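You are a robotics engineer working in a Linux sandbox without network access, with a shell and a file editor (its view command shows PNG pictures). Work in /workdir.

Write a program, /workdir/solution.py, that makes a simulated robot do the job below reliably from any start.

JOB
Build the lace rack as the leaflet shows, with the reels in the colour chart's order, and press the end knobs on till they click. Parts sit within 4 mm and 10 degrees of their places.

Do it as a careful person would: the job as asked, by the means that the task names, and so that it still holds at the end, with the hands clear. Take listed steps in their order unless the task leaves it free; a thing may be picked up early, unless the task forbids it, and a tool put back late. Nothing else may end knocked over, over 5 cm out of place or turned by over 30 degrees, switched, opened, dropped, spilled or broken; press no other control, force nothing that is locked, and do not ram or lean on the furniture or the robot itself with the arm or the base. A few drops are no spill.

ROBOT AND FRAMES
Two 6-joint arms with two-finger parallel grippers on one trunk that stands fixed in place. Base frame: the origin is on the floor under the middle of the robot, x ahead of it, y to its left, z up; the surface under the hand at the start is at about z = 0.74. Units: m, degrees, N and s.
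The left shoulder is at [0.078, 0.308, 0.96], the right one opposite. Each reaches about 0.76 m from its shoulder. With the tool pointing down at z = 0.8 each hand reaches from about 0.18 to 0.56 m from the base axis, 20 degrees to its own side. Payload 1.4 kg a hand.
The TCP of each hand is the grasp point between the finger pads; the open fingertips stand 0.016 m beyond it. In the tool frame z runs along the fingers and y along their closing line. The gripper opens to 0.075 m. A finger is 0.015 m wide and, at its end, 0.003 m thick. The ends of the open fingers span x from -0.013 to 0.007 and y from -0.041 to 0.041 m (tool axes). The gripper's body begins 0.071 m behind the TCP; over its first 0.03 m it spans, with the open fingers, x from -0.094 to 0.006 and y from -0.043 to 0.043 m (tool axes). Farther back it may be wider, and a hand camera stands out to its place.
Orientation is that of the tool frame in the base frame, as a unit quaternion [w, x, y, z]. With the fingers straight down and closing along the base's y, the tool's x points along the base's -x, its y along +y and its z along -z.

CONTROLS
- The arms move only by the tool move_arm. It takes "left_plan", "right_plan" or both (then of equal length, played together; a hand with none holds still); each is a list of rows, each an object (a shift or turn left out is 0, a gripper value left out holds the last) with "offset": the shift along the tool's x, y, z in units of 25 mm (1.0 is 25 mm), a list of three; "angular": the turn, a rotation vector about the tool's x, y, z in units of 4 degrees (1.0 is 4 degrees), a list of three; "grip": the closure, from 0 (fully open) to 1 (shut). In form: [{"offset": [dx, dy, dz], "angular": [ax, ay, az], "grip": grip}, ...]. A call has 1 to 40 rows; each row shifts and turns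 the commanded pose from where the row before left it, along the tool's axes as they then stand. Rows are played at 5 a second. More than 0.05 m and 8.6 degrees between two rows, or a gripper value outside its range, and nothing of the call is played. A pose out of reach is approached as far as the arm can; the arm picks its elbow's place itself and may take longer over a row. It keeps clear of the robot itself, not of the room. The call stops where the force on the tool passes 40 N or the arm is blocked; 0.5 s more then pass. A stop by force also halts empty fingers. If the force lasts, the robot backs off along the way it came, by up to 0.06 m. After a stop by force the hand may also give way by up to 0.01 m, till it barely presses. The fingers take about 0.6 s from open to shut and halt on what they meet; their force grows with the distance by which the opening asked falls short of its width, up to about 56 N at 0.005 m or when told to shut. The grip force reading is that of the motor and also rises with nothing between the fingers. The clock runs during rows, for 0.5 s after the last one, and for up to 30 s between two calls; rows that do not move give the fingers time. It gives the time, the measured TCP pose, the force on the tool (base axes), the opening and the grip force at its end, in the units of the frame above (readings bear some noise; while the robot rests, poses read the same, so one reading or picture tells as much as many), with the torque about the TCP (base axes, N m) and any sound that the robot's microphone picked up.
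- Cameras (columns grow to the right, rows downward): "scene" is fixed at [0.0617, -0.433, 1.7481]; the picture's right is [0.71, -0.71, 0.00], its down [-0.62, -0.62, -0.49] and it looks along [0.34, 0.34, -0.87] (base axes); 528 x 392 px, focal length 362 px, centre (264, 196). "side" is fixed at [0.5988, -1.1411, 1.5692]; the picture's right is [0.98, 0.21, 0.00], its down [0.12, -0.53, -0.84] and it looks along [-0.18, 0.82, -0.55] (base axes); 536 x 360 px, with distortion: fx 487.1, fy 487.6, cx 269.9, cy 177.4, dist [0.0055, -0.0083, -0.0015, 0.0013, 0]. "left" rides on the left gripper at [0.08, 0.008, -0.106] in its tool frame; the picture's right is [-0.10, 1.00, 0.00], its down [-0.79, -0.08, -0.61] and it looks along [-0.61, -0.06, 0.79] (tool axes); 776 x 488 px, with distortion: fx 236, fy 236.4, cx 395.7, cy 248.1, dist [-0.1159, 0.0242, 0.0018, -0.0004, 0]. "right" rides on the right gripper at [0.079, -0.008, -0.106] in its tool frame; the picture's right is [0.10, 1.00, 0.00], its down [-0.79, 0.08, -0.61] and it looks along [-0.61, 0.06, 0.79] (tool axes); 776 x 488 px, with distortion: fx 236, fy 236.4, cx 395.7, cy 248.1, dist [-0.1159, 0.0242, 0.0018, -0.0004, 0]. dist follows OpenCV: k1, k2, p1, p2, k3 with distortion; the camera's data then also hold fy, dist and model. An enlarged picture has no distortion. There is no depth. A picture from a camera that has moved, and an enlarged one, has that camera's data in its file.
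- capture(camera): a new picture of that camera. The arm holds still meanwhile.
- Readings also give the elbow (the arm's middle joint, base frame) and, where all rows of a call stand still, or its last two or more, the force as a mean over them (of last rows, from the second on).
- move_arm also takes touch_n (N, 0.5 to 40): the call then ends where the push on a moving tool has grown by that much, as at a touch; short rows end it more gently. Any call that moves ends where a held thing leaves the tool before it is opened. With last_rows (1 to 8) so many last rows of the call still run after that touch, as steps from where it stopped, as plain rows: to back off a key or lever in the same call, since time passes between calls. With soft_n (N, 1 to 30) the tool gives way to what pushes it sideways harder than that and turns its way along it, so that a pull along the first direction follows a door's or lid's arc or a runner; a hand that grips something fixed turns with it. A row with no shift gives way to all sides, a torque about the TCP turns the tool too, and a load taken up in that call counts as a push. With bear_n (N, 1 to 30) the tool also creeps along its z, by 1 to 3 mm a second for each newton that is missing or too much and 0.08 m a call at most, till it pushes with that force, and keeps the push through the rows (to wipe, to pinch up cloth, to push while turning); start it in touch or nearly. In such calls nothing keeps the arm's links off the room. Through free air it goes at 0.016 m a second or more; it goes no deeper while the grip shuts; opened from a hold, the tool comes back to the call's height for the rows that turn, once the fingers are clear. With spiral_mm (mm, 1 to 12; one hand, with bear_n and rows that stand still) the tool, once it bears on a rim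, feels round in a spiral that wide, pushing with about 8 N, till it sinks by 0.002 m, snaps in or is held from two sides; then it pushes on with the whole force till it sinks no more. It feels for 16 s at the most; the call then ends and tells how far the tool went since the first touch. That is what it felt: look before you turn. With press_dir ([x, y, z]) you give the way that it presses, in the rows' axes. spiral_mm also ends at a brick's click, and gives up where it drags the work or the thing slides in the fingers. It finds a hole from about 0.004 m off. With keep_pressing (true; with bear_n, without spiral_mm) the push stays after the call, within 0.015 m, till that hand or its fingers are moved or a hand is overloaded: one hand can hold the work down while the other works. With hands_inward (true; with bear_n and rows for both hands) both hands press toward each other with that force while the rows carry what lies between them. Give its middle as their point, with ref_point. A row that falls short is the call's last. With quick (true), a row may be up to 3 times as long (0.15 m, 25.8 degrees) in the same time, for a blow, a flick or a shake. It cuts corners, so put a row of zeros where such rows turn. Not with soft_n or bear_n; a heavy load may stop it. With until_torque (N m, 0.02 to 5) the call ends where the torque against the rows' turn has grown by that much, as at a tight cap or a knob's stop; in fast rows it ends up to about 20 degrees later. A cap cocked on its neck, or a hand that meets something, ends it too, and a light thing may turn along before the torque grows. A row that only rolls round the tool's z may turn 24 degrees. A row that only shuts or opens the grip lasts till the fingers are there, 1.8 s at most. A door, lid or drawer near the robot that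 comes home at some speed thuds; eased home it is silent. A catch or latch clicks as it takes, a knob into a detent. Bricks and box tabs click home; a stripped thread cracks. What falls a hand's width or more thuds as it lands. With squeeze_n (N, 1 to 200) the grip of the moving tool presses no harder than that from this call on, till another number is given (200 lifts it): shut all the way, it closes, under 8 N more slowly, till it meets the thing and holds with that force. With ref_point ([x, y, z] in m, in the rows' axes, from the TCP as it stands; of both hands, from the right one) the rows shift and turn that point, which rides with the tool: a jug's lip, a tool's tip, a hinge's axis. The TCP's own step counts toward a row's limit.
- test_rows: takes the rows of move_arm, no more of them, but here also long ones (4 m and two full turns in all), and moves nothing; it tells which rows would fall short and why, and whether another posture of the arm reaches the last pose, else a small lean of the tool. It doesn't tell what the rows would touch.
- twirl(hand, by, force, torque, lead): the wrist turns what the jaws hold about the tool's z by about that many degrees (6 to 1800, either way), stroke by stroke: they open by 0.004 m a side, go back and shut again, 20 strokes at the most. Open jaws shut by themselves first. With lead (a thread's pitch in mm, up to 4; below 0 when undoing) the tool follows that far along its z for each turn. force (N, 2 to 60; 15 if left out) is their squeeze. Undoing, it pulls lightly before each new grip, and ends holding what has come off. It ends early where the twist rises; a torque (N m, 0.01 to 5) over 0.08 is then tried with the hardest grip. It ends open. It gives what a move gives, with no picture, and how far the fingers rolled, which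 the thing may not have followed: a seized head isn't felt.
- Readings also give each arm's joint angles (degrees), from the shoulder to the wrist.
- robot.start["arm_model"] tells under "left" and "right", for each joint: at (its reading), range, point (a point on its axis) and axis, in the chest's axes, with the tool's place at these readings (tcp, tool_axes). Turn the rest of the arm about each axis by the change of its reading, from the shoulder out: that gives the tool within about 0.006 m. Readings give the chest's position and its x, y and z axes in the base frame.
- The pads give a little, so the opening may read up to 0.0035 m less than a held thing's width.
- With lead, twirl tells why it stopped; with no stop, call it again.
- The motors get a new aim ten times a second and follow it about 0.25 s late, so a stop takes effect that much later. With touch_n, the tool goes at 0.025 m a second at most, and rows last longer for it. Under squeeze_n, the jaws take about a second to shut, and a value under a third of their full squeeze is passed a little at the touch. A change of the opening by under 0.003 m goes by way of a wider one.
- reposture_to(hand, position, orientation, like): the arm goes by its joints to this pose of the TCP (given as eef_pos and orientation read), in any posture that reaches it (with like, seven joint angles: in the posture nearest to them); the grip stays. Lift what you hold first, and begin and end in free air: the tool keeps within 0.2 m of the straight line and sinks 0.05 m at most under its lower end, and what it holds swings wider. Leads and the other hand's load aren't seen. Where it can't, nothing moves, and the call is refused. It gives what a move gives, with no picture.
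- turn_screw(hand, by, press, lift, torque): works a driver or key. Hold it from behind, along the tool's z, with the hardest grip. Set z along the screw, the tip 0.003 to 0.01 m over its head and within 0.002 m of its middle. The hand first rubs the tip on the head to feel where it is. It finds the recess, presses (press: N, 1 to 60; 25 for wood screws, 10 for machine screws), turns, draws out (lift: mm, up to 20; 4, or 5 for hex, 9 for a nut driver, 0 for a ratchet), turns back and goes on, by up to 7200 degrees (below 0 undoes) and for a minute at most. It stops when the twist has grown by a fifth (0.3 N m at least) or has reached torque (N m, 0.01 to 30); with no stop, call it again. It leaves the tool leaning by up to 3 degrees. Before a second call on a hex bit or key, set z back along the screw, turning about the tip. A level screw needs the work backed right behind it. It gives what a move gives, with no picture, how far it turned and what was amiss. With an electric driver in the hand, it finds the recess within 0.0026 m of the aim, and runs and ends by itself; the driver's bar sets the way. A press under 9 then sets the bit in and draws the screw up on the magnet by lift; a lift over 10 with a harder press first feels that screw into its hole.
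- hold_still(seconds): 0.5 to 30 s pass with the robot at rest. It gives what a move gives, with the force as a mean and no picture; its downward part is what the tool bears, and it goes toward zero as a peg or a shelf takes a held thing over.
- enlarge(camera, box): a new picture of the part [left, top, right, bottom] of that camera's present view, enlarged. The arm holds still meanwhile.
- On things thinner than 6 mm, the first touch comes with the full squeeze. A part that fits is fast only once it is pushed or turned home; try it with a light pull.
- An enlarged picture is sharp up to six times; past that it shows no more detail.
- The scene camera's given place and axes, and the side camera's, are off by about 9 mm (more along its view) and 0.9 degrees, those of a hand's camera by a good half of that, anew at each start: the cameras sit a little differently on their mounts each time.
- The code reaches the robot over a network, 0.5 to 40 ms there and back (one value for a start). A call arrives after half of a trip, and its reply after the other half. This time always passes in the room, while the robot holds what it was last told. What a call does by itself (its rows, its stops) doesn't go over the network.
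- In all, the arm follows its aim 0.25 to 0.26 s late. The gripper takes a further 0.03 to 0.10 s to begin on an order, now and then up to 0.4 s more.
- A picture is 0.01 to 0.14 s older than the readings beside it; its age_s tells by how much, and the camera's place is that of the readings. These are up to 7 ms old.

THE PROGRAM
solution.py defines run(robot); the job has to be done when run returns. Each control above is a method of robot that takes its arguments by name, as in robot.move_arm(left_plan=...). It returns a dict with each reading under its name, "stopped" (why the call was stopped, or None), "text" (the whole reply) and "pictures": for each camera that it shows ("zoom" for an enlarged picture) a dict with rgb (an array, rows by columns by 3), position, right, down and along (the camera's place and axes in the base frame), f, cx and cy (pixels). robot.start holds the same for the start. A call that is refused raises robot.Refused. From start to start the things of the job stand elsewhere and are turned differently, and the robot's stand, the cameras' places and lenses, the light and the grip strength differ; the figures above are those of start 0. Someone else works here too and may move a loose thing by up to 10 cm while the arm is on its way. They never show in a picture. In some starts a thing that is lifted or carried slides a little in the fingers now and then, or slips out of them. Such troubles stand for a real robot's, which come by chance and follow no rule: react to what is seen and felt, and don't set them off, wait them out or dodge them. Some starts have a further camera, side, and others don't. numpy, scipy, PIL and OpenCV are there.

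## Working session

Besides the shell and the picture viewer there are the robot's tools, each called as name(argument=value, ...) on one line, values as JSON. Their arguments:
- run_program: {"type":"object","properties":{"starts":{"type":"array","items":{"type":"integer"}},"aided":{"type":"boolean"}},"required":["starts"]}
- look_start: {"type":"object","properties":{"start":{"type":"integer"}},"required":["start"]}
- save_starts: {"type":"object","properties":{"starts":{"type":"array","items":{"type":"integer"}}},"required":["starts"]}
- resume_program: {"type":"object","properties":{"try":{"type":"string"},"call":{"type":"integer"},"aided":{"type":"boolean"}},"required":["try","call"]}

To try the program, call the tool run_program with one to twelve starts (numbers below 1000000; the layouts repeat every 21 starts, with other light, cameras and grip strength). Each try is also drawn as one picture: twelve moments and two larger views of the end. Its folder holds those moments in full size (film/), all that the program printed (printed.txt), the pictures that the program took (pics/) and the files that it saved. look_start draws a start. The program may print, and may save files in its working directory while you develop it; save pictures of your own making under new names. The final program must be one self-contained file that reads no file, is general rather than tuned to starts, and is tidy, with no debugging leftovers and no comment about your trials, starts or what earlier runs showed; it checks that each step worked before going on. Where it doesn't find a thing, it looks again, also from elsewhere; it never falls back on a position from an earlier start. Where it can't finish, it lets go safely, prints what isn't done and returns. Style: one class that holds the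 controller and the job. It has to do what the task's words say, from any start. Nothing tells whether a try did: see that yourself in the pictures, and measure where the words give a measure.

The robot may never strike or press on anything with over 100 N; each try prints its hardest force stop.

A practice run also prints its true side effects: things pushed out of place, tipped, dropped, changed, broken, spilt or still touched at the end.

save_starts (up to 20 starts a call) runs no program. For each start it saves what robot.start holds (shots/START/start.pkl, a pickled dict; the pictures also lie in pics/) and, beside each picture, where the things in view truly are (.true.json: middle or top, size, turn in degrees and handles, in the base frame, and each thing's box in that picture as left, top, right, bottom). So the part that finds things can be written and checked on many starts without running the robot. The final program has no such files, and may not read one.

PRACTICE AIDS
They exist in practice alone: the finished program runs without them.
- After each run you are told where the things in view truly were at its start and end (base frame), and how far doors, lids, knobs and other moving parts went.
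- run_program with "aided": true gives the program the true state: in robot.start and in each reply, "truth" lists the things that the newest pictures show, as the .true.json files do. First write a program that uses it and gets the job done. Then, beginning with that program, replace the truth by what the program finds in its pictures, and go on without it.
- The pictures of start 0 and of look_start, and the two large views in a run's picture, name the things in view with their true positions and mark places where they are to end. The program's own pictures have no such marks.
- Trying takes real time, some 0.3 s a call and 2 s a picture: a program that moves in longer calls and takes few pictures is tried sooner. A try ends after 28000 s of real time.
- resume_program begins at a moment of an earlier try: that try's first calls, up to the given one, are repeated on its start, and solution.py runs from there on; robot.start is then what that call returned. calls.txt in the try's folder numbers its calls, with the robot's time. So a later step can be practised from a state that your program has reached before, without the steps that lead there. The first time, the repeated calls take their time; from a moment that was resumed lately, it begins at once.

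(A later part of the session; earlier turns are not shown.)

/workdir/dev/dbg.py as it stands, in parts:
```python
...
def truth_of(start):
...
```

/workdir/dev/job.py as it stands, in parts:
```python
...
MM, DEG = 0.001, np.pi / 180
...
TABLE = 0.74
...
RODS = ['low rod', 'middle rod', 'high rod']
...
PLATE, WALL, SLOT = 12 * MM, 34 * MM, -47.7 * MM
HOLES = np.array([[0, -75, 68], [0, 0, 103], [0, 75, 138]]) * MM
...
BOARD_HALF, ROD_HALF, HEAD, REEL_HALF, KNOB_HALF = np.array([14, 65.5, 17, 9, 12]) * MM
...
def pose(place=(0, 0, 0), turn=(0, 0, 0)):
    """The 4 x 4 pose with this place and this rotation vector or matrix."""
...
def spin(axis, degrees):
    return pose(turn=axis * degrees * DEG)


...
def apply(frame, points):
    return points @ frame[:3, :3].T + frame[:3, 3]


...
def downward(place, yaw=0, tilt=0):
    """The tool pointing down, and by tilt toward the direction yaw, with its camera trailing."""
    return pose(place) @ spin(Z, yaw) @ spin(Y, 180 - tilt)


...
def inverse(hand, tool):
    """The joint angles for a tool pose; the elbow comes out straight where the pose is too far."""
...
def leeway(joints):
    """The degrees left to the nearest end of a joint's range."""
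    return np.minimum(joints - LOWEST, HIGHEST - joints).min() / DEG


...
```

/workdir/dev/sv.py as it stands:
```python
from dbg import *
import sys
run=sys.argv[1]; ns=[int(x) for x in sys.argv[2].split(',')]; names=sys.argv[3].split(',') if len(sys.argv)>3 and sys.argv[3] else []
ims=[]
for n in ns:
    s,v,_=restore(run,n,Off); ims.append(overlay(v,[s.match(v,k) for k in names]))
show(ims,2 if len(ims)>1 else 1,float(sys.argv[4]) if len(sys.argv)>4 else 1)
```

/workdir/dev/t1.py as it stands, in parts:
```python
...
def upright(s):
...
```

```bash
cd /workdir; for s in 3 24 45; do echo == $s; sed -n '/at grasp red/,$p' runs/019_start$s/trace.txt | cut -c1-150 | sed 's/belief-truth/b-t/' | head -$([ $s = 3 ] && echo 75 || echo 36); done
```

```text
== 3
  146 126 at grasp red [-0.2  0.9 -0.9 -0.1 -0.1 -0.1] 0.0175
  148 128    pic 45 right z4.3 red n 42 sup 0.90 sur 1.3 [ 0.7  0.5 -0.3  0.2  0.2  0.2]
  148 128    truth red [ 500. -169.  817.] yaw 176.0 tilt 90 | b-t [0.8 0.5 0.7] yaw -79.2
  154 130    pic 46 right z1.0 upright n 67 sup 0.79 sur 2.8 [-3.5 -3.2  1.7  0.   0.1  0. ]
  154 130    pic 46 right z1.0 base n 88 sup 0.62 sur 1.1 [ 0.4 -0.6 -0.2 -0.2  0.  -0.1]
  154 130    pic 46 right z1.0 low rod n 48 sup 0.71 sur 1.4 [-1.2  0.2 -0.3 -0.   0.4  0.2]
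  154 130    pic 46 right z1.0 red n 42 sup 0.83 sur 1.1 [ 0.3 -0.3 -0.  -0.1 -0.  -0. ]
  154 130 bore [28.6  1.6 -2. ]
  155 132    pic 47 right z3.0 low rod n 48 sup 0.77 sur 2.4 [-2.5  0.1  0.7  0.   0.   0.1]
  155 132    pic 47 right z3.0 red n 43 sup 0.87 sur 0.3 [ 0.  -0.   0.1 -0.   0.   0. ]
  155 132 bore [11.2  0.1 -0.2]
  155 132    truth red [354.  24. 819.] yaw 0.0 tilt 90 | b-t [ 1.7 -1.7  0.8] yaw -90.2
  156 133   line up [-0.6 -0.1 -0.4]
  158 134 by joints [-16.3  -0.8   0.1]
  158 135    pic 48 right z1.6 upright n 49 sup 0.82 sur 1.5 [-0.6 -0.9  1.2 -0.  -0.1 -0. ]
  158 135    pic 48 right z1.6 low rod n 27 sup 0.81 sur 0.3 [-0.  -0.  -0.1  0.   0.1  0. ]
  158 135    pic 48 right z1.6 red n 43 sup 0.87 sur 0.3 [ 0.  -0.1  0.2 -0.  -0.   0.1]
  158 135 seen [-15.7  -0.1  -0.9]
  158 135    truth low rod [355. 109. 819.] yaw -1.0 tilt 90 | b-t [ 0.8 -1.   1.5] yaw -90.2
  161 136 by joints [-0.4 -1.8  1.6] [-4.0, -11.3, -0.9]
  164 139    pic 49 right z1.7 upright n 66 sup 0.79 sur 2.4 [-2.1  0.2  2.8  0.1  0.3 -0.2]
  164 139    pic 49 right z1.7 low rod n 54 sup 0.22 sur 1.6 [ 0.9 -0.9 -0.3  0.   0.2 -0. ]
  164 139    pic 49 right z1.7 red n 67 sup 0.76 sur 2.3 [ 5.2 -0.7 -3.8  0.   2.6  1. ]
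  164 139   on rod red [ 35.  -75.7  66. ]
  164 139    truth red [354. 107. 817.] yaw 6.0 tilt 92 | b-t [ 0.9 -1.3  1.9] yaw -87.9
  164 139    truth low rod [354. 109. 819.] yaw 8.0 tilt 92 | b-t [ 1.9 -5.1  1.5] yaw -90.1
  170 142    pic 50 right z4.7 orange n 62 sup 0.89 sur 1.8 [-2.7  1.  -2.   0.   0.1  0. ]
  172 144    pic 51 right z4.7 orange n 67 sup 0.86 sur 1.2 [-1.4  0.3 -0.7 -0.   0.1 -0. ]
  174 146 at grasp orange [ 1.2 -0.6  1.4  0.1  0.2  0.1] 0.0174
  176 148    pic 52 right z4.4 orange n 43 sup 0.84 sur 1.4 [0.1 1.4 1.9 1.  1.1 0.1]
  176 148    truth orange [ 521. -277.  817.] yaw 136.0 tilt 91 | b-t [ 0.1 -0.7  0. ] yaw -78.5
  182 150    pic 53 right z1.0 upright n 48 sup 0.72 sur 1.6 [-1.  -1.5  1.   0.  -0.  -0. ]
  182 150    pic 53 right z1.0 base n 65 sup 0.62 sur 2.5 [-0.   0.8  0.1 -0.4 -0.2  0.2]
  182 150    pic 53 right z1.0 low rod n 37 sup 0.22 sur 0.5 [ 0.9  0.   0.1 -0.  -0.   0. ]
  182 150    pic 53 right z1.0 orange n 42 sup 0.72 sur 1.0 [ 0.3 -0.2  0.1 -0.1  0.  -0.1]
  182 150 bore [24.8  0.1 -1.7]
  184 152    pic 54 right z2.9 low rod n 35 sup 0.17 sur 2.3 [ 1.7 -1.3 -1.7  0.   0.2 -0.1]
  184 152    pic 54 right z2.9 orange n 43 sup 0.86 sur 0.7 [ 0.1 -0.1  0.1 -0.  -0.2  0. ]
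  184 152 bore [10.2 -0.2  0.1]
  184 152    truth orange [354.  19. 819.] yaw 0.0 tilt 90 | b-t [1.4 0.4 1. ] yaw -90.0
  185 153   line up [-0.5 -1.2  0. ]
  187 154 by joints [-15.5  -0.6  -0.3]
  187 155    pic 55 right z1.5 upright n 47 sup 0.71 sur 1.6 [-1.2 -0.8  0.7 -0.   0.1 -0.2]
  187 155    pic 55 right z1.5 low rod n 17 sup 0.79 sur 2.0 [-0.1 -0.5 -0.8  0.1  0.3 -0.1]
  187 155    pic 55 right z1.5 orange n 42 sup 0.80 sur 0.6 [ 0.3 -0.2  0.5 -0.1 -0.2 -0.1]
  187 155 seen [-13.9   0.4   0.4]
  187 155    truth low rod [355. 109. 819.] yaw 5.0 tilt 92 | b-t [ 0.7 -4.9  1.4] yaw -90.1
  189 156 by joints [ 0.2 -0.9  0.9] [-4.4, -6.3, -0.7]
  191 159    pic 56 right z1.6 upright n 32 sup 0.78 sur 2.2 [-2.1  1.3  1.6  0.   0.2 -0.2]
  191 159    pic 56 right z1.6 low rod n 37 sup 0.71 sur 2.6 [-3.7 -0.7 -0.5  0.1  0.4 -0.4]
  191 159    pic 56 right z1.6 red n 60 sup 0.59 sur 2.3 [-2.4  0.9  1.4  0.   2.7  3.6]
  191 159    pic 56 right z1.6 orange n 62 sup 0.87 sur 2.6 [ 4.9 -0.2 -1.8 -0.   1.4 -0.7]
  191 159   on rod red [ 19.2 -74.2  66. ]
  191 159    truth red [355. 119. 818.] yaw -1.0 tilt 90 | b-t [1.5 2.7 1.1] yaw -86.7
  191 159   on rod orange [ 53.7 -75.3  66.5]
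  191 159    truth orange [354.  89. 816.] yaw 15.0 tilt 93 | b-t [ 1.  -1.7  3.5] yaw -90.7
  191 159    truth low rod [355. 109. 819.] yaw 9.0 tilt 93 | b-t [ 0.7 -1.4  1.4] yaw -90.2
  196 162    pic 57 right z4.8 yellow n 66 sup 0.84 sur 0.6 [-0.6 -0.9 -0.2 -0.1 -0.1  0.1]
  198 164    pic 58 right z4.8 yellow n 64 sup 0.87 sur 0.8 [-0.6 -0.2  0.8 -0.   0.   0. ]
  200 166 at grasp yellow [ 0.6 -1.   0.4  0.   0.1 -0.1] 0.0176
  202 168    pic 59 right z4.3 yellow n 43 sup 0.84 sur 1.3 [-0.2  1.5  2.5  1.   1.   0.5]
  202 168    truth yellow [ 325. -203.  822.] yaw 95.0 tilt 91 | b-t [ 0.5 -0.1  0.9] yaw -78.5
  207 170    pic 60 right z1.0 upright n 54 sup 0.76 sur 1.4 [-0.7 -1.6  0.2 -0.1 -0.1 -0. ]
  207 170    pic 60 right z1.0 base n 74 sup 0.62 sur 1.1 [ 0.2 -0.6 -0.3 -0.2  0.  -0. ]
  207 170    pic 60 right z1.0 low rod n 26 sup 0.40 sur 2.3 [-1.1  0.2  0.7 -0.1 -0.5 -0.3]
  207 170    pic 60 right z1.0 yellow n 42 sup 0.79 sur 1.1 [ 0.2 -0.2 -0.3 -0.1  0.  -0.1]
  207 170 bore [25.7 -0.2 -2. ]
  208 172    pic 61 right z2.9 low rod n 28 sup 0.53 sur 2.4 [-1.7 -0.8 -1.5 -0.   0.2 -0. ]
  208 172    pic 61 right z2.9 yellow n 43 sup 0.83 sur 1.1 [ 0.2  0.   0.4 -0.  -0.2 -0.2]
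  208 172 bore [12.1  0.4  0.2]
  208 172    truth yellow [353.  23. 817.] yaw 1.0 tilt 91 | b-t [ 2.7 -1.4  2.2] yaw -90.2
  210 173   line up [-0.3  0.  -0.2]
  211 174 by joints [-16.1  -1.3  -0.9]
  211 175    pic 62 right z1.6 upright n 33 sup 0.83 sur 1.2 [-0.2  0.2  1.1 -0.  -0.1 -0.1]
  211 175    pic 62 right low rod not in view
== 24
  150 129 at grasp red [ 0.  -1.2  0.3  0.1  0.2 -0.2] 0.0175
  152 131    pic 45 right z4.2 red n 54 sup 0.76 sur 2.1 [ 1.1  1.6  2.4  1.1  0.2 -1.1]
  152 131    truth red [ 503. -172.  817.] yaw 118.0 tilt 91 | b-t [ 0.8 -1.1  0.7] yaw -80.2
  157 133    pic 46 right z1.0 upright n 49 sup 0.73 sur 2.8 [-3.5 -2.1  2.6  0.2  0.1  0.2]
  157 133    pic 46 right z1.0 base n 58 sup 0.70 sur 1.9 [-0.3  0.8 -0.3 -0.3 -0.   0. ]
  157 133    pic 46 right z1.0 low rod n 48 sup 0.65 sur 1.8 [-1.5  0.1 -0.9  0.   0.8  0.3]
  157 133    pic 46 right z1.0 red n 55 sup 0.65 sur 1.4 [ 0.2 -0.2 -0.6 -0.   0.  -0. ]
  157 133 bore [30.  -0.4  1.7]
  159 135    pic 47 right z2.9 low rod n 38 sup 0.73 sur 0.7 [ 0.2  0.2  0.5  0.  -0.3 -0.1]
  159 135    pic 47 right z2.9 red n 54 sup 0.73 sur 0.7 [ 0.2 -0.   0.  -0.   0.  -0.2]
  159 135 bore [10.  -1.2 -2.9]
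  159 135    truth red [353.  24. 817.] yaw 4.0 tilt 91 | b-t [ 1.2 -0.  -0.1] yaw -90.0
  160 136   line up [-0.1  0.   0.1]
  161 137 by joints [-15.4  -0.4   0.6]
  161 138    pic 48 right z1.5 upright n 38 sup 0.81 sur 1.8 [-1.5 -1.2  1.  -0.1  0.  -0.1]
  161 138    pic 48 right z1.5 low rod n 27 sup 0.73 sur 0.1 [ 0. -0.  0.  0. -0. -0.]
  161 138    pic 48 right z1.5 red n 56 sup 0.80 sur 0.4 [ 0.2 -0.1 -0.3 -0.1 -0.1 -0.1]
  161 138 seen [-13.7   1.1  -1.2]
  161 138    truth low rod [355. 126. 819.] yaw 0.0 tilt 90 | b-t [  0.6 -17.6   1.4] yaw -90.2
  164 139 by joints [ 3.7 -1.   1. ] [-3.9, -9.1, -0.4]
  167 142    pic 49 right z1.6 upright n 51 sup 0.79 sur 1.9 [-1.7 -0.5  2.3 -0.1  0.3  0. ]
  167 142    pic 49 right z1.6 low rod n 47 sup 0.24 sur 2.0 [ 6.6 -0.9  0.9 -0.  -0.3 -0.2]
  167 142    pic 49 right z1.6 red n 77 sup 0.47 sur 0.9 [ 3.2 -0.1  0.5  0.   1.1 -1. ]
  167 142   on rod red [ 37.  -75.9  69.2]
  167 142    truth red [376. 104. 781.] yaw 179.0 tilt 90 | b-t [-21.5   0.1  40.8] yaw -90.7
  167 142    truth low rod [357. 185. 818.] yaw -12.0 tilt 87 | b-t [ -1.3 -79.1   2.4] yaw -90.2
  173 145    pic 50 right z4.7 orange n 82 sup 0.89 sur 2.3 [-3.7  1.8 -2.2  0.   0.2 -0.1]
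  175 147    pic 51 right z4.6 orange n 106 sup 0.90 sur 1.1 [-1.   0.1 -0.6 -0.   0.3 -0.1]
  178 149 at grasp orange [ 0.9 -0.2  0.5 -0.   0.   0.1] 0.0173
  180 151    pic 52 right z4.2 orange n 54 sup 0.78 sur 1.4 [ 0.9  2.   1.5  1.3 -0.3 -0.5]
  180 151    truth orange [ 521. -277.  819.] yaw 139.0 tilt 90 | b-t [ 0.6 -1.7 -0.8] yaw -79.9
  186 153    pic 53 right z1.0 upright n 35 sup 0.70 sur 1.3 [-1.  -1.3  1.2  0.1  0.1  0.1]
  186 153    pic 53 right z1.0 base n 58 sup 0.69 sur 1.8 [-0.6  0.7 -0.2 -0.3 -0.   0.1]
  186 153    pic 53 right z1.0 low rod n 35 sup 0.11 sur 0.6 [ 0.   0.1  0.3 -0.  -0.1 -0. ]
  186 153    pic 53 right z1.0 orange n 55 sup 0.56 sur 1.5 [ 0.  -0.3 -0.4 -0.1  0.2  0. ]
  186 153 bore [24.2 -1.3 -3. ]
== 45
  149 129 at grasp red [-0.1  0.5 -1.4  0.2 -0.1 -0.1] 0.0177
  150 131    pic 45 right z4.1 red n 43 sup 0.88 sur 1.2 [ 0.7  1.3  0.2  0.8  0.1 -0.1]
  150 131    truth red [ 502. -170.  818.] yaw -158.0 tilt 90 | b-t [0.5 0.5 0.4] yaw -79.1
  156 133    pic 46 right z1.0 upright n 55 sup 0.76 sur 2.5 [-3.3 -1.7  2.6  0.2  0.1  0.2]
  156 133    pic 46 right z1.0 base n 62 sup 0.65 sur 1.9 [ 0.2  0.4 -0.2 -0.4 -0.2  0.1]
  156 133    pic 46 right z1.0 low rod n 48 sup 0.71 sur 1.4 [-1.1  0.1 -0.7  0.   0.7  0.3]
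  156 133    pic 46 right z1.0 red n 44 sup 0.67 sur 1.6 [ 0.3 -0.3 -0.5 -0.1 -0.1 -0.2]
  156 133 bore [28.4 -0.1 -1.2]
  158 135    pic 47 right z2.9 low rod n 48 sup 0.73 sur 2.2 [-2.  -0.4  0.1 -0.  -0.3  0.1]
  158 135    pic 47 right z2.9 red n 43 sup 0.78 sur 0.5 [ 0.1  0.1 -0.2  0.1  0.  -0.1]
  158 135 bore [11.1  0.7 -0.8]
  158 135    truth red [354.  24. 818.] yaw 4.0 tilt 91 | b-t [ 0.9 -1.4  0.2] yaw -90.7
  159 136   line up [ 0.1 -0.4 -0.6]
  160 137 by joints [-17.1  -0.5   1.1]
  160 138    pic 48 right z1.5 upright n 39 sup 0.80 sur 1.8 [-1.3 -0.9  1.4 -0.2  0.1 -0.2]
  160 138    pic 48 right z1.5 low rod n 27 sup 0.68 sur 0.8 [ 0.1  0.1  0.3 -0.  -0.2 -0. ]
  160 138    pic 48 right z1.5 red n 44 sup 0.74 sur 0.6 [ 0.   0.  -0.6 -0.   0.1  0.2]
  160 138 seen [-16.    0.9  -1.5]
  160 138    truth low rod [354. 109. 819.] yaw 0.0 tilt 90 | b-t [ 1.  -0.9  1.1] yaw -90.6
  163 139 by joints [ 0.3 -1.1  2.3] [-1.1, -2.9, -0.5]
  165 142    pic 49 right z1.6 upright n 46 sup 0.73 sur 1.4 [-1.7  0.8  1.1  0.   0.1 -0.1]
  165 142    pic 49 right z1.6 low rod n 50 sup 0.25 sur 1.2 [-0.  -0.1  0.   0.   0.4 -0.1]
  165 142    pic 49 right z1.6 red n 64 sup 0.64 sur 2.0 [ 6.2 -2.5 -0.7  0.   1.  -2.1]
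  165 142   on rod red [ 36.7 -78.2  68.5]
  165 142    truth red [353. 106. 817.] yaw 13.0 tilt 92 | b-t [-1.  -1.7  4. ] yaw -92.0
  165 142    truth low rod [353. 108. 819.] yaw 7.0 tilt 92 | b-t [ 1.9 -4.7  1.1] yaw -90.7
  171 145    pic 50 right z4.7 orange n 62 sup 0.90 sur 1.9 [-2.8  1.3 -2.   0.   0.1  0.1]
  173 147    pic 51 right z4.5 orange n 62 sup 0.87 sur 1.5 [-1.4 -0.5 -1.2 -0.   0.1 -0. ]
  175 149 at grasp orange [-0.  -1.1  0.2  0.2 -0.  -0.1] 0.0175
  177 151    pic 52 right z4.1 orange n 45 sup 0.80 sur 0.8 [ 0.7  0.2  0.5  0.1 -0.7  0.1]
  177 151    truth orange [ 522. -278.  818.] yaw -92.0 tilt 89 | b-t [ 0.4 -1.4  0.3] yaw -79.2
  183 153    pic 53 right z1.0 upright n 53 sup 0.75 sur 1.4 [-0.5 -2.3 -0.2 -0.1 -0.   0.1]
  183 153    pic 53 right z1.0 base n 81 sup 0.60 sur 2.2 [-0.4  0.7 -0.3 -0.4 -0.2  0.1]
  183 153    pic 53 right z1.0 low rod n 36 sup 0.21 sur 1.2 [ 0.5  0.   0.6 -0.1 -0.3 -0.2]
  183 153    pic 53 right z1.0 orange n 45 sup 0.78 sur 1.1 [ 0.2 -0.3 -0.1 -0.1 -0.  -0.1]
  183 153 bore [25.4 -1.2 -3.2]
```

```bash
cd /workdir/dev
cat > rch.py <<'E'
from dbg import *
def ease(h,F,hold,rolls):
    return max((leeway(inverse(h,F@spin(X,r)@hold)),r) for r in rolls)
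for nm,hold in(('shaft',downward(np.array([13,0,9])*MM,180,-20)),('head30',downward(np.array([-63,0,6])*MM,180,-30)),('head35',downward(np.array([-64,0,6])*MM,180,-35)),('head40',downward(np.array([-64,0,6])*MM,180,-40))):
    print(nm,[int(min(ease('left',truth_of(k)[r],hold,range(-20,21,10))[0] for r in RODS)) for k in range(20)])
    for bx,by in((0.38,0.06),(0.38,0.12),(0.45,0.06),(0.45,0.12),(0.42,0.0)):
        U=pose((bx,by,TABLE))@spin(Z,-90)@pose((SLOT,0,PLATE))
        print('   ',bx,by,[[ '%d@%d'%ease('left',U@pose(h+(d*MM-BOARD_HALF-ROD_HALF)*X),hold,range(-30,31,10)) for d in(-40,114 if nm!='shaft' else 38)] for h in HOLES])
hold=downward(np.array([-67,0,6])*MM,180,-55)
for bx,by in((0.38,0.06),(0.38,0.12),(0.45,0.06),(0.45,0.12),(0.42,0.0)):
    U=pose((bx,by,TABLE))@spin(Z,-90)@pose((SLOT,0,PLATE))
    print('back',bx,by,['%d@%d'%ease('left',U@pose(h+0.0345*X),hold,range(-30,31,10)) for h in HOLES],
     'reel',['%d@%d'%ease('right',U@pose(h+0.03*X),downward(np.array([0,0,26])*MM,90,0),range(-40,41,10)) for h in HOLES])
E
python3 rch.py; cat /tmp/f2.log | grep -v candidate | cut -c1-200
```

```text
shaft [29, 23, 28, 43, 37, 31, -10, 19, 26, -2, 27, 40, -10, 39, 45, 22, 21, 44, 27, 18]
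    0.38 0.06 [['26@-10', '12@-30'], ['26@10', '13@-20'], ['26@20', '13@0']]
    0.38 0.12 [['34@-10', '22@-20'], ['37@10', '23@-10'], ['36@30', '23@0']]
    0.45 0.06 [['26@10', '13@-20'], ['26@20', '14@-10'], ['25@20', '15@0']]
    0.45 0.12 [['37@0', '23@-10'], ['36@20', '23@0'], ['34@20', '23@30']]
    0.42 0.0 [['15@-20', '5@-30'], ['16@-10', '6@-20'], ['17@0', '7@30']]
head30 [43, 36, 44, 36, -10, -10, -10, 36, 41, 7, 23, 44, -10, 43, 30, 38, -10, 35, 41, 31]
    0.38 0.06 [['32@-10', '15@-30'], ['41@10', '16@-20'], ['44@30', '17@-10']]
    0.38 0.12 [['33@0', '28@-10'], ['42@20', '27@10'], ['43@30', '27@20']]
    0.45 0.06 [['37@10', '16@-30'], ['44@20', '17@-10'], ['40@30', '18@30']]
    0.45 0.12 [['40@10', '27@10'], ['43@30', '27@20'], ['44@30', '26@20']]
    0.42 0.0 [['34@-10', '6@-30'], ['34@20', '7@-20'], ['32@20', '9@30']]
head35 [44, 34, 44, 29, -10, -10, -10, 39, 44, 8, 14, 37, -10, 40, 22, 40, -10, 28, 42, 33]
    0.38 0.06 [['31@0', '17@-30'], ['39@10', '18@-20'], ['41@20', '18@-10']]
    0.38 0.12 [['35@10', '30@-20'], ['39@20', '30@10'], ['39@30', '29@20']]
    0.45 0.06 [['40@10', '18@-30'], ['44@20', '18@-10'], ['42@30', '19@30']]
    0.45 0.12 [['43@20', '30@0'], ['39@30', '29@20'], ['40@30', '28@20']]
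    0.42 0.0 [['35@-10', '6@-30'], ['37@20', '9@-30'], ['34@20', '10@30']]
head40 [40, 35, 40, 21, -10, -10, -10, 40, 40, 8, -2, 31, -10, 33, 9, 40, -10, 20, 36, 35]
    0.38 0.06 [['33@0', '19@-30'], ['38@20', '19@-20'], ['38@20', '20@-10']]
    0.38 0.12 [['34@10', '33@-20'], ['35@30', '33@10'], ['35@30', '31@20']]
    0.45 0.06 [['42@10', '19@-30'], ['40@20', '19@-10'], ['37@30', '20@30']]
    0.45 0.12 [['41@20', '32@0'], ['35@30', '31@20'], ['34@30', '30@20']]
    0.42 0.0 [['35@-10', '6@-30'], ['39@10', '10@-30'], ['37@20', '11@30']]
back 0.38 0.06 ['24@-20', '24@10', '24@10'] reel ['36@30', '41@40', '40@40']
back 0.38 0.12 ['33@-20', '30@0', '28@10'] reel ['33@30', '37@40', '5@40']
back 0.45 0.06 ['24@10', '24@10', '24@10'] reel ['44@30', '47@40', '14@40']
back 0.45 0.12 ['32@-10', '29@0', '28@10'] reel ['37@40', '20@40', '-10@40']
back 0.42 0.0 ['7@30', '10@30', '12@30'] reel ['45@30', '50@40', '48@40']
  reel black 0.0457 [ 4.6 34.6]
  reel blue 0.0509 [ 5.1 48.9]
  reel grey 0.0847 [ 8.5 22.6]
  reel yellow 0.0260 [ 2.6 61.8]
  reel brown 0.0367 [ 3.7 36.7]
  reel red 0.0769 [ 7.7 43.4]
  reel teal 0.0592 [ 5.9 45.1]
  reel purple 0.0520 [ 5.2 43.2]
  reel white 0.0216 [ 2.2 17.9]
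  reel green 0.1026 [10.3 47.4]
  reel pink 0.0514 [ 5.1 42.4]
  reel orange 0.1296 [13.  47.9]
1 4/-1 1/-1 3/-0 3/-2 high rod MISSING 11/-1 12/-1 9/-1 10/-1 10/-1 9/-1 10/-1 11/-1 8/-1 11/-1 10/-1 10/-1 [[248, 488], [492, 318], [561, 349]] 14s
  reel orange 0.0852 [ 8.5 44.2]
  reel pink 0.0687 [ 6.9 42.6]
  reel green 0.0931 [ 9.3 47.6]
  reel white 0.0544 [ 5.4 18.2]
  reel purple 0.0811 [ 8.1 44. ]
  reel teal 0.0730 [ 7.3 46.8]
  reel red 0.1302 [13.  47.5]
  reel brown 0.0538 [ 5.4 34.3]
  reel yellow 0.0903 [ 9.  68.8]
  reel grey 0.0625 [ 6.3 20.8]
  reel blue 0.0581 [ 5.8 53.5]
  reel black 0.0602 [ 6.  34.7]
4 1/-1 4/-1 6/0 6/0 5/-0 3/-0 3/-0 2/-0 2/-0 2/-0 2/-0 2/-0 3/-0 2/-0 3/-0 2/-0 3/-0 [[525, 275], [300, 402], [360, 482]] 13s
Traceback (most recent call last):
  File "/workdir/dev/f2.py", line 16, in <module>
    s=fresh('%s_start%d'%(sys.argv[1],st)); s.verbose=len(sys.argv)>3; T=truth_of(st); t0=time.time(); s.survey(); out=[]
                                                                                                       ~~~~~~~~^^
  File "/workdir/dev/job.py", line 950, in survey
    self.read_survey(views)
    ~~~~~~~~~~~~~~~~^^^^^^^
  File "/workdir/dev/job.py", line 957, in read_survey
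    self.measure(view, 'base', 0.6)
    ~~~~~~~~~~~~^^^^^^^^^^^^^^^^^^^
  File "/workdir/dev/job.py", line 702, in measure
    fit = self.match(view, name)
  File "/workdir/dev/f2.py", line 9, in match
    def match(s,*a): return LaceRack.match(s,*a)
                            ~~~~~~~~~~~~~~^^^^^^
  File "/workdir/dev/job.py", line 680, in match
    placed, rates = self.relative(name, (view.hand, 'camera'))
                    ~~~~~~~~~~~~~^^^^^^^^^^^^^^^^^^^^^^^^^^^^^
  File "/workdir/dev/job.py", line 673, in relative
    (frame, rates), (origin, origin_rates) = self.chain(name), self.chain(seen_by)
                                             ~~~~~~~~~~^^^^^^
  File "/workdir/dev/job.py", line 583, in chain
    parent, local = (self.parent[name], self.local[name]) if name in SHAPES else (name[0], self.arms[name[0]].mount)
                     ~~~~~~~~~~~^^^^^^
KeyError: 'base'
```

```bash
cd /workdir; sed -n '/at grasp middle/,/sagging/p' runs/019_start24/trace.txt | cut -c1-150; cd dev; python3 sv.py 019_start24 36,37,38,39 upright,"middle rod" 0.8 >/dev/null
```

```text
  111  95 at grasp middle rod [ 0.6 -0.8  0.  -0.  -0.  -0.2] 0.0071
  112  97    pic 35 left z1.9 middle rod n 28 sup 0.82 sur 0.9 [ 1.8  0.1 -1.3  0.   1.1 -0.1]
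  116 100    pic 36 left z1.0 upright n 71 sup 0.79 sur 1.0 [ 0.6 -0.9  0.3 -0.1 -0.1 -0.3]
  116 100    pic 36 left z1.0 base n 74 sup 0.89 sur 1.0 [ 0.1 -0.5  0.1 -0.2  0.   0.1]
  116 100    pic 36 left z1.0 middle rod n 28 sup 0.75 sur 1.4 [-0.5  0.1 -0.3  0.1  0.   0. ]
  116 100 tip [-42.1   2.1  -1.5]
  118 102    pic 37 right z2.7 upright n 127 sup 0.76 sur 1.8 [ 1.8  0.3  0.4 -0.3  0.1 -0.2]
  118 102    pic 37 right z2.7 middle rod n 21 sup 0.76 sur 0.4 [ 0.1 -0.2  0.2  0.   1.   0. ]
  118 102 tip [-10.9  -1.5  -0.1]
  118 103    pic 38 left z1.0 upright n 113 sup 0.80 sur 0.8 [ 0.3  0.3  0.6  0.   0.  -0. ]
  118 103    pic 38 left z1.0 base n 74 sup 0.89 sur 0.6 [-0.2  0.1 -0.1  0.   0.1 -0. ]
  118 103    pic 38 left z1.0 middle rod n 28 sup 0.77 sur 1.3 [-0.4  0.  -0.1  0.   0.   0.1]
  118 103 tip [-11.7  -1.8  -0.3]
  118 103    truth middle rod [429. 232. 858.] yaw -177.0 tilt 89 | belief-truth [ 1.5 -1.6 -1.5] yaw -90.8
  119 104   line up [-0.1  1.1  0.2]
  121 105 by joints [13.2  0.1 -2.7]
  121 106    pic 39 left z1.0 upright n 157 sup 0.33 sur 1.6 [ 1.   0.  -0.8  0.   0.2  0. ]
  121 106    pic 39 left z1.0 base n 67 sup 0.89 sur 0.6 [ 0.6  0.1  0.3  0.  -0.  -0.1]
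  121 106    pic 39 left z1.0 middle rod n 14 sup 0.69 sur 0.2 [-0.   0.   0.1  0.  -0.1  0.1]
  121 106 seen [12.4  0.1 -2.9]
  123 107 by joints [36.3  0.4 -3. ]
  126 110    pic 40 left z1.0 upright n 58 sup 0.83 sur 1.7 [-2.3 -0.   0.1 -0.   0.1  0.1]
  126 110    pic 40 left z1.0 base n 66 sup 0.88 sur 0.7 [-0.  -0.4  0.1 -0.2  0.1  0. ]
  126 110    pic 40 left z1.0 middle rod n 62 sup 0.74 sur 1.0 [ 0.1 -0.5 -1.   0.  -1.1  0.3]
  126 110 sagging [ 0.1 -0.3 -0.9  0.  -1.1  0.3]
```

View /workdir/pics/m.png

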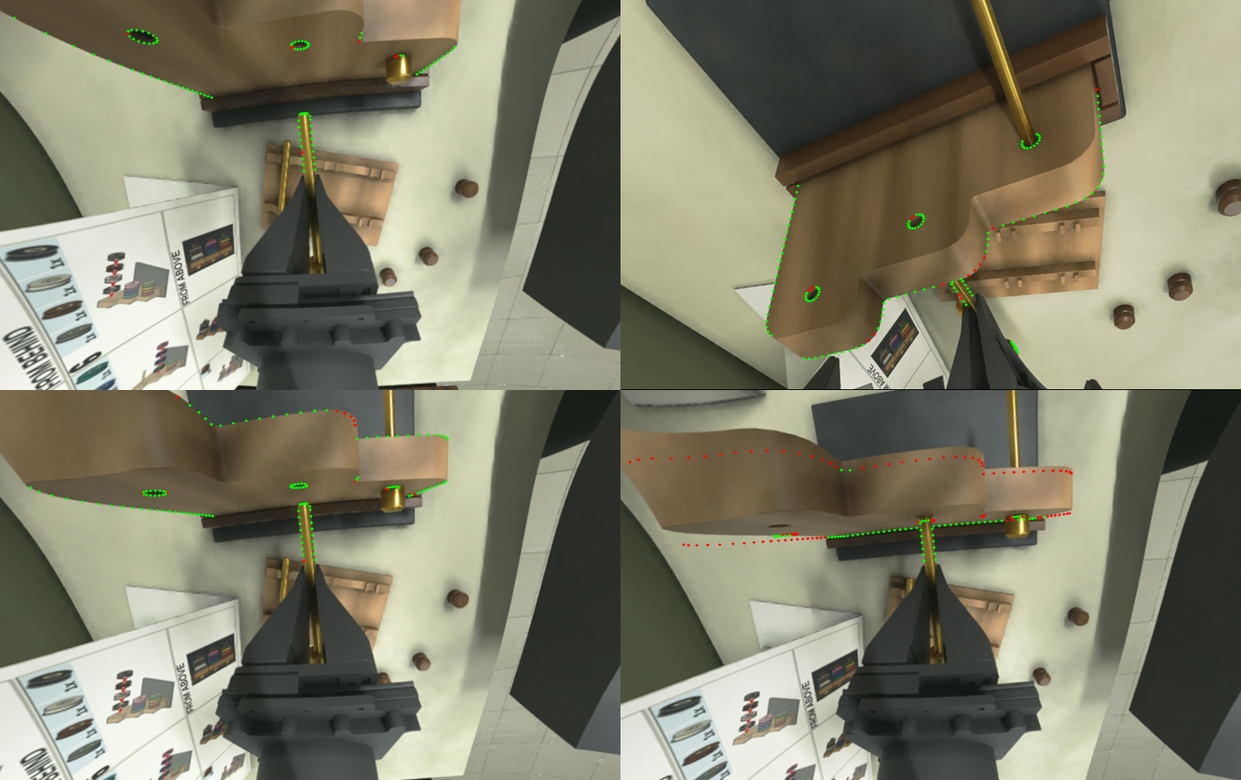

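```bash
cd /workdir/dev; cat > rch2.py <<'E'
from dbg import *
def ease(h,F,hold,rolls):
    return max((leeway(inverse(h,F@spin(X,r)@hold)),r) for r in rolls)
# knob frame: x from top to bore. hold = downward(...) yaw 180 -> camera on +x side, tilt -b -> tool points to +x
for b in (45,55,65):
  for nm,hold in(('camup',downward(np.array([-8,0,3])*MM,180,-b)),('camlow',downward(np.array([-8,0,3])*MM,0,b))):
    print(nm,b)
    for bx,by in((0.38,0.06),(0.38,0.12),(0.45,0.06),(0.45,0.12)):
        U=pose((bx,by,TABLE))@spin(Z,-90)@pose((SLOT,0,PLATE))
        print('   ',bx,by,[[ '%d@%d'%ease('right',U@pose(h+d*MM*X)@spin(Z,180),hold,range(-60,61,10)) for d in(140,98)] for h in HOLES])
    print('   pick',[['%d@%d'%ease('right',pose((x,y,TABLE+0.012))@spin(Y,90),hold,range(0,360,10)) for y in(-0.1,0,0.1,0.2)] for x in(0.28,0.4,0.55)])
for yaw,tilt,away in((60,30,.36),(45,30,.33),(30,30,.3),(30,35,.3),(20,35,.28)):
    out=[]
    for bx,by in((0.38,0.06),(0.38,0.12),(0.45,0.06),(0.45,0.12)):
        U=pose((bx,by,TABLE))@spin(Z,-90)@pose((SLOT,0,PLATE))
        cam=np.array([.08,0,-.106])+away*spin(Y,-18)[:3,2]
        out.append([int(leeway(inverse('right',downward(apply(U,h-0.05*X),yaw,tilt)@pose(-cam)))) for h in HOLES])
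    print(yaw,tilt,away,out,(downward(apply(U,HOLES[0]-0.05*X),yaw,tilt)@pose(-cam))[:3,3]*1000)
E
python3 rch2.py
```

```text
camup 45
    0.38 0.06 [['4@60', '-1@-50'], ['7@-50', '7@-60'], ['13@-60', '10@-60']]
    0.38 0.12 [['-2@-50', '0@-60'], ['6@-60', '4@-60'], ['9@-60', '7@-60']]
    0.45 0.06 [['7@-50', '3@-50'], ['13@-60', '10@-60'], ['14@-60', '12@-60']]
    0.45 0.12 [['4@-60', '4@-60'], ['9@-60', '7@-60'], ['11@-60', '9@-60']]
   pick [['24@70', '38@60', '46@70', '42@60'], ['41@90', '47@90', '56@100', '46@110'], ['61@130', '56@150', '38@140', '-10@230']]
camlow 45
    0.38 0.06 [['36@20', '38@20'], ['45@0', '48@0'], ['49@-20', '54@-20']]
    0.38 0.12 [['40@10', '47@10'], ['49@0', '51@-10'], ['57@-20', '60@-20']]
    0.45 0.06 [['42@0', '46@0'], ['48@-10', '50@-10'], ['49@-20', '52@-20']]
    0.45 0.12 [['49@0', '51@0'], ['52@-20', '59@-20'], ['54@-20', '56@-30']]
   pick [['42@50', '37@50', '35@40', '13@180'], ['40@230', '35@60', '19@60', '-4@180'], ['22@230', '5@80', '-10@240', '-10@230']]
camup 55
    0.38 0.06 [['0@-40', '-4@-50'], ['7@-50', '8@-60'], ['13@-60', '10@-60']]
    0.38 0.12 [['-2@-50', '-4@-50'], ['7@-60', '5@-60'], ['9@-60', '7@-60']]
    0.45 0.06 [['7@-50', '3@-50'], ['13@-60', '10@-60'], ['14@-60', '12@-60']]
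    0.45 0.12 [['2@-50', '5@-60'], ['9@-60', '7@-60'], ['11@-60', '9@-60']]
   pick [['27@210', '41@60', '45@60', '39@60'], ['46@210', '55@90', '55@90', '32@120'], ['60@160', '48@150', '9@140', '-10@240']]
camlow 55
    0.38 0.06 [['29@20', '31@20'], ['36@0', '39@0'], ['41@-20', '45@-20']]
    0.38 0.12 [['32@20', '38@10'], ['40@0', '43@-10'], ['46@-20', '50@-20']]
    0.45 0.06 [['36@0', '39@0'], ['40@-20', '45@-20'], ['45@-40', '48@-40']]
    0.45 0.12 [['40@0', '44@0'], ['47@-20', '50@-20'], ['50@-40', '52@-40']]
   pick [['43@50', '42@40', '31@40', '15@40'], ['36@230', '34@220', '18@60', '-2@180'], ['20@230', '5@210', '-9@90', '-10@240']]
camup 65
    0.38 0.06 [['-1@-40', '-6@-40'], ['6@-50', '5@-60'], ['12@-60', '9@-60']]
    0.38 0.12 [['-8@-40', '-4@-50'], ['6@-60', '4@-60'], ['8@-60', '6@-60']]
    0.45 0.06 [['6@-50', '2@-50'], ['12@-60', '9@-60'], ['13@-60', '11@-60']]
    0.45 0.12 [['0@-50', '2@-60'], ['8@-60', '6@-60'], ['10@-60', '7@-60']]
   pick [['29@60', '44@60', '42@50', '35@80'], ['50@210', '61@100', '51@120', '-10@240'], ['50@160', '25@150', '-10@250', '-10@250']]
camlow 65
    0.38 0.06 [['21@20', '25@20'], ['26@-10', '30@0'], ['33@-30', '38@-30']]
    0.38 0.12 [['27@20', '31@20'], ['32@0', '37@-10'], ['40@-30', '44@-30']]
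    0.45 0.06 [['26@0', '31@0'], ['31@-30', '35@-30'], ['34@-50', '40@-50']]
    0.45 0.12 [['32@0', '36@0'], ['37@-30', '43@-30'], ['42@-50', '46@-50']]
   pick [['44@40', '38@40', '29@30', '15@40'], ['40@60', '30@50', '20@210', '-2@180'], ['20@80', '4@210', '-10@260', '-10@260']]
60 30 0.36 [[34, 24, 5], [31, 19, -10], [32, 18, -10], [28, 5, -10]] [ 302.4   91.9 1009.1]
45 30 0.33 [[30, 26, 10], [27, 18, -10], [34, 22, -10], [28, -10, -10]] [288.1 130.8 989. ]
30 30 0.3 [[27, 22, -10], [21, -2, -10], [31, 17, -10], [19, -10, -10]] [287.8 167.4 968.9]
30 35 0.3 [[24, 33, 23], [22, 24, -10], [34, 32, -10], [30, 11, -10]] [276.9 161.1 959.6]
20 35 0.28 [[23, 27, 12], [21, 6, -10], [32, 25, -10], [23, -10, -10]] [283.6 184.4 947.6]
```

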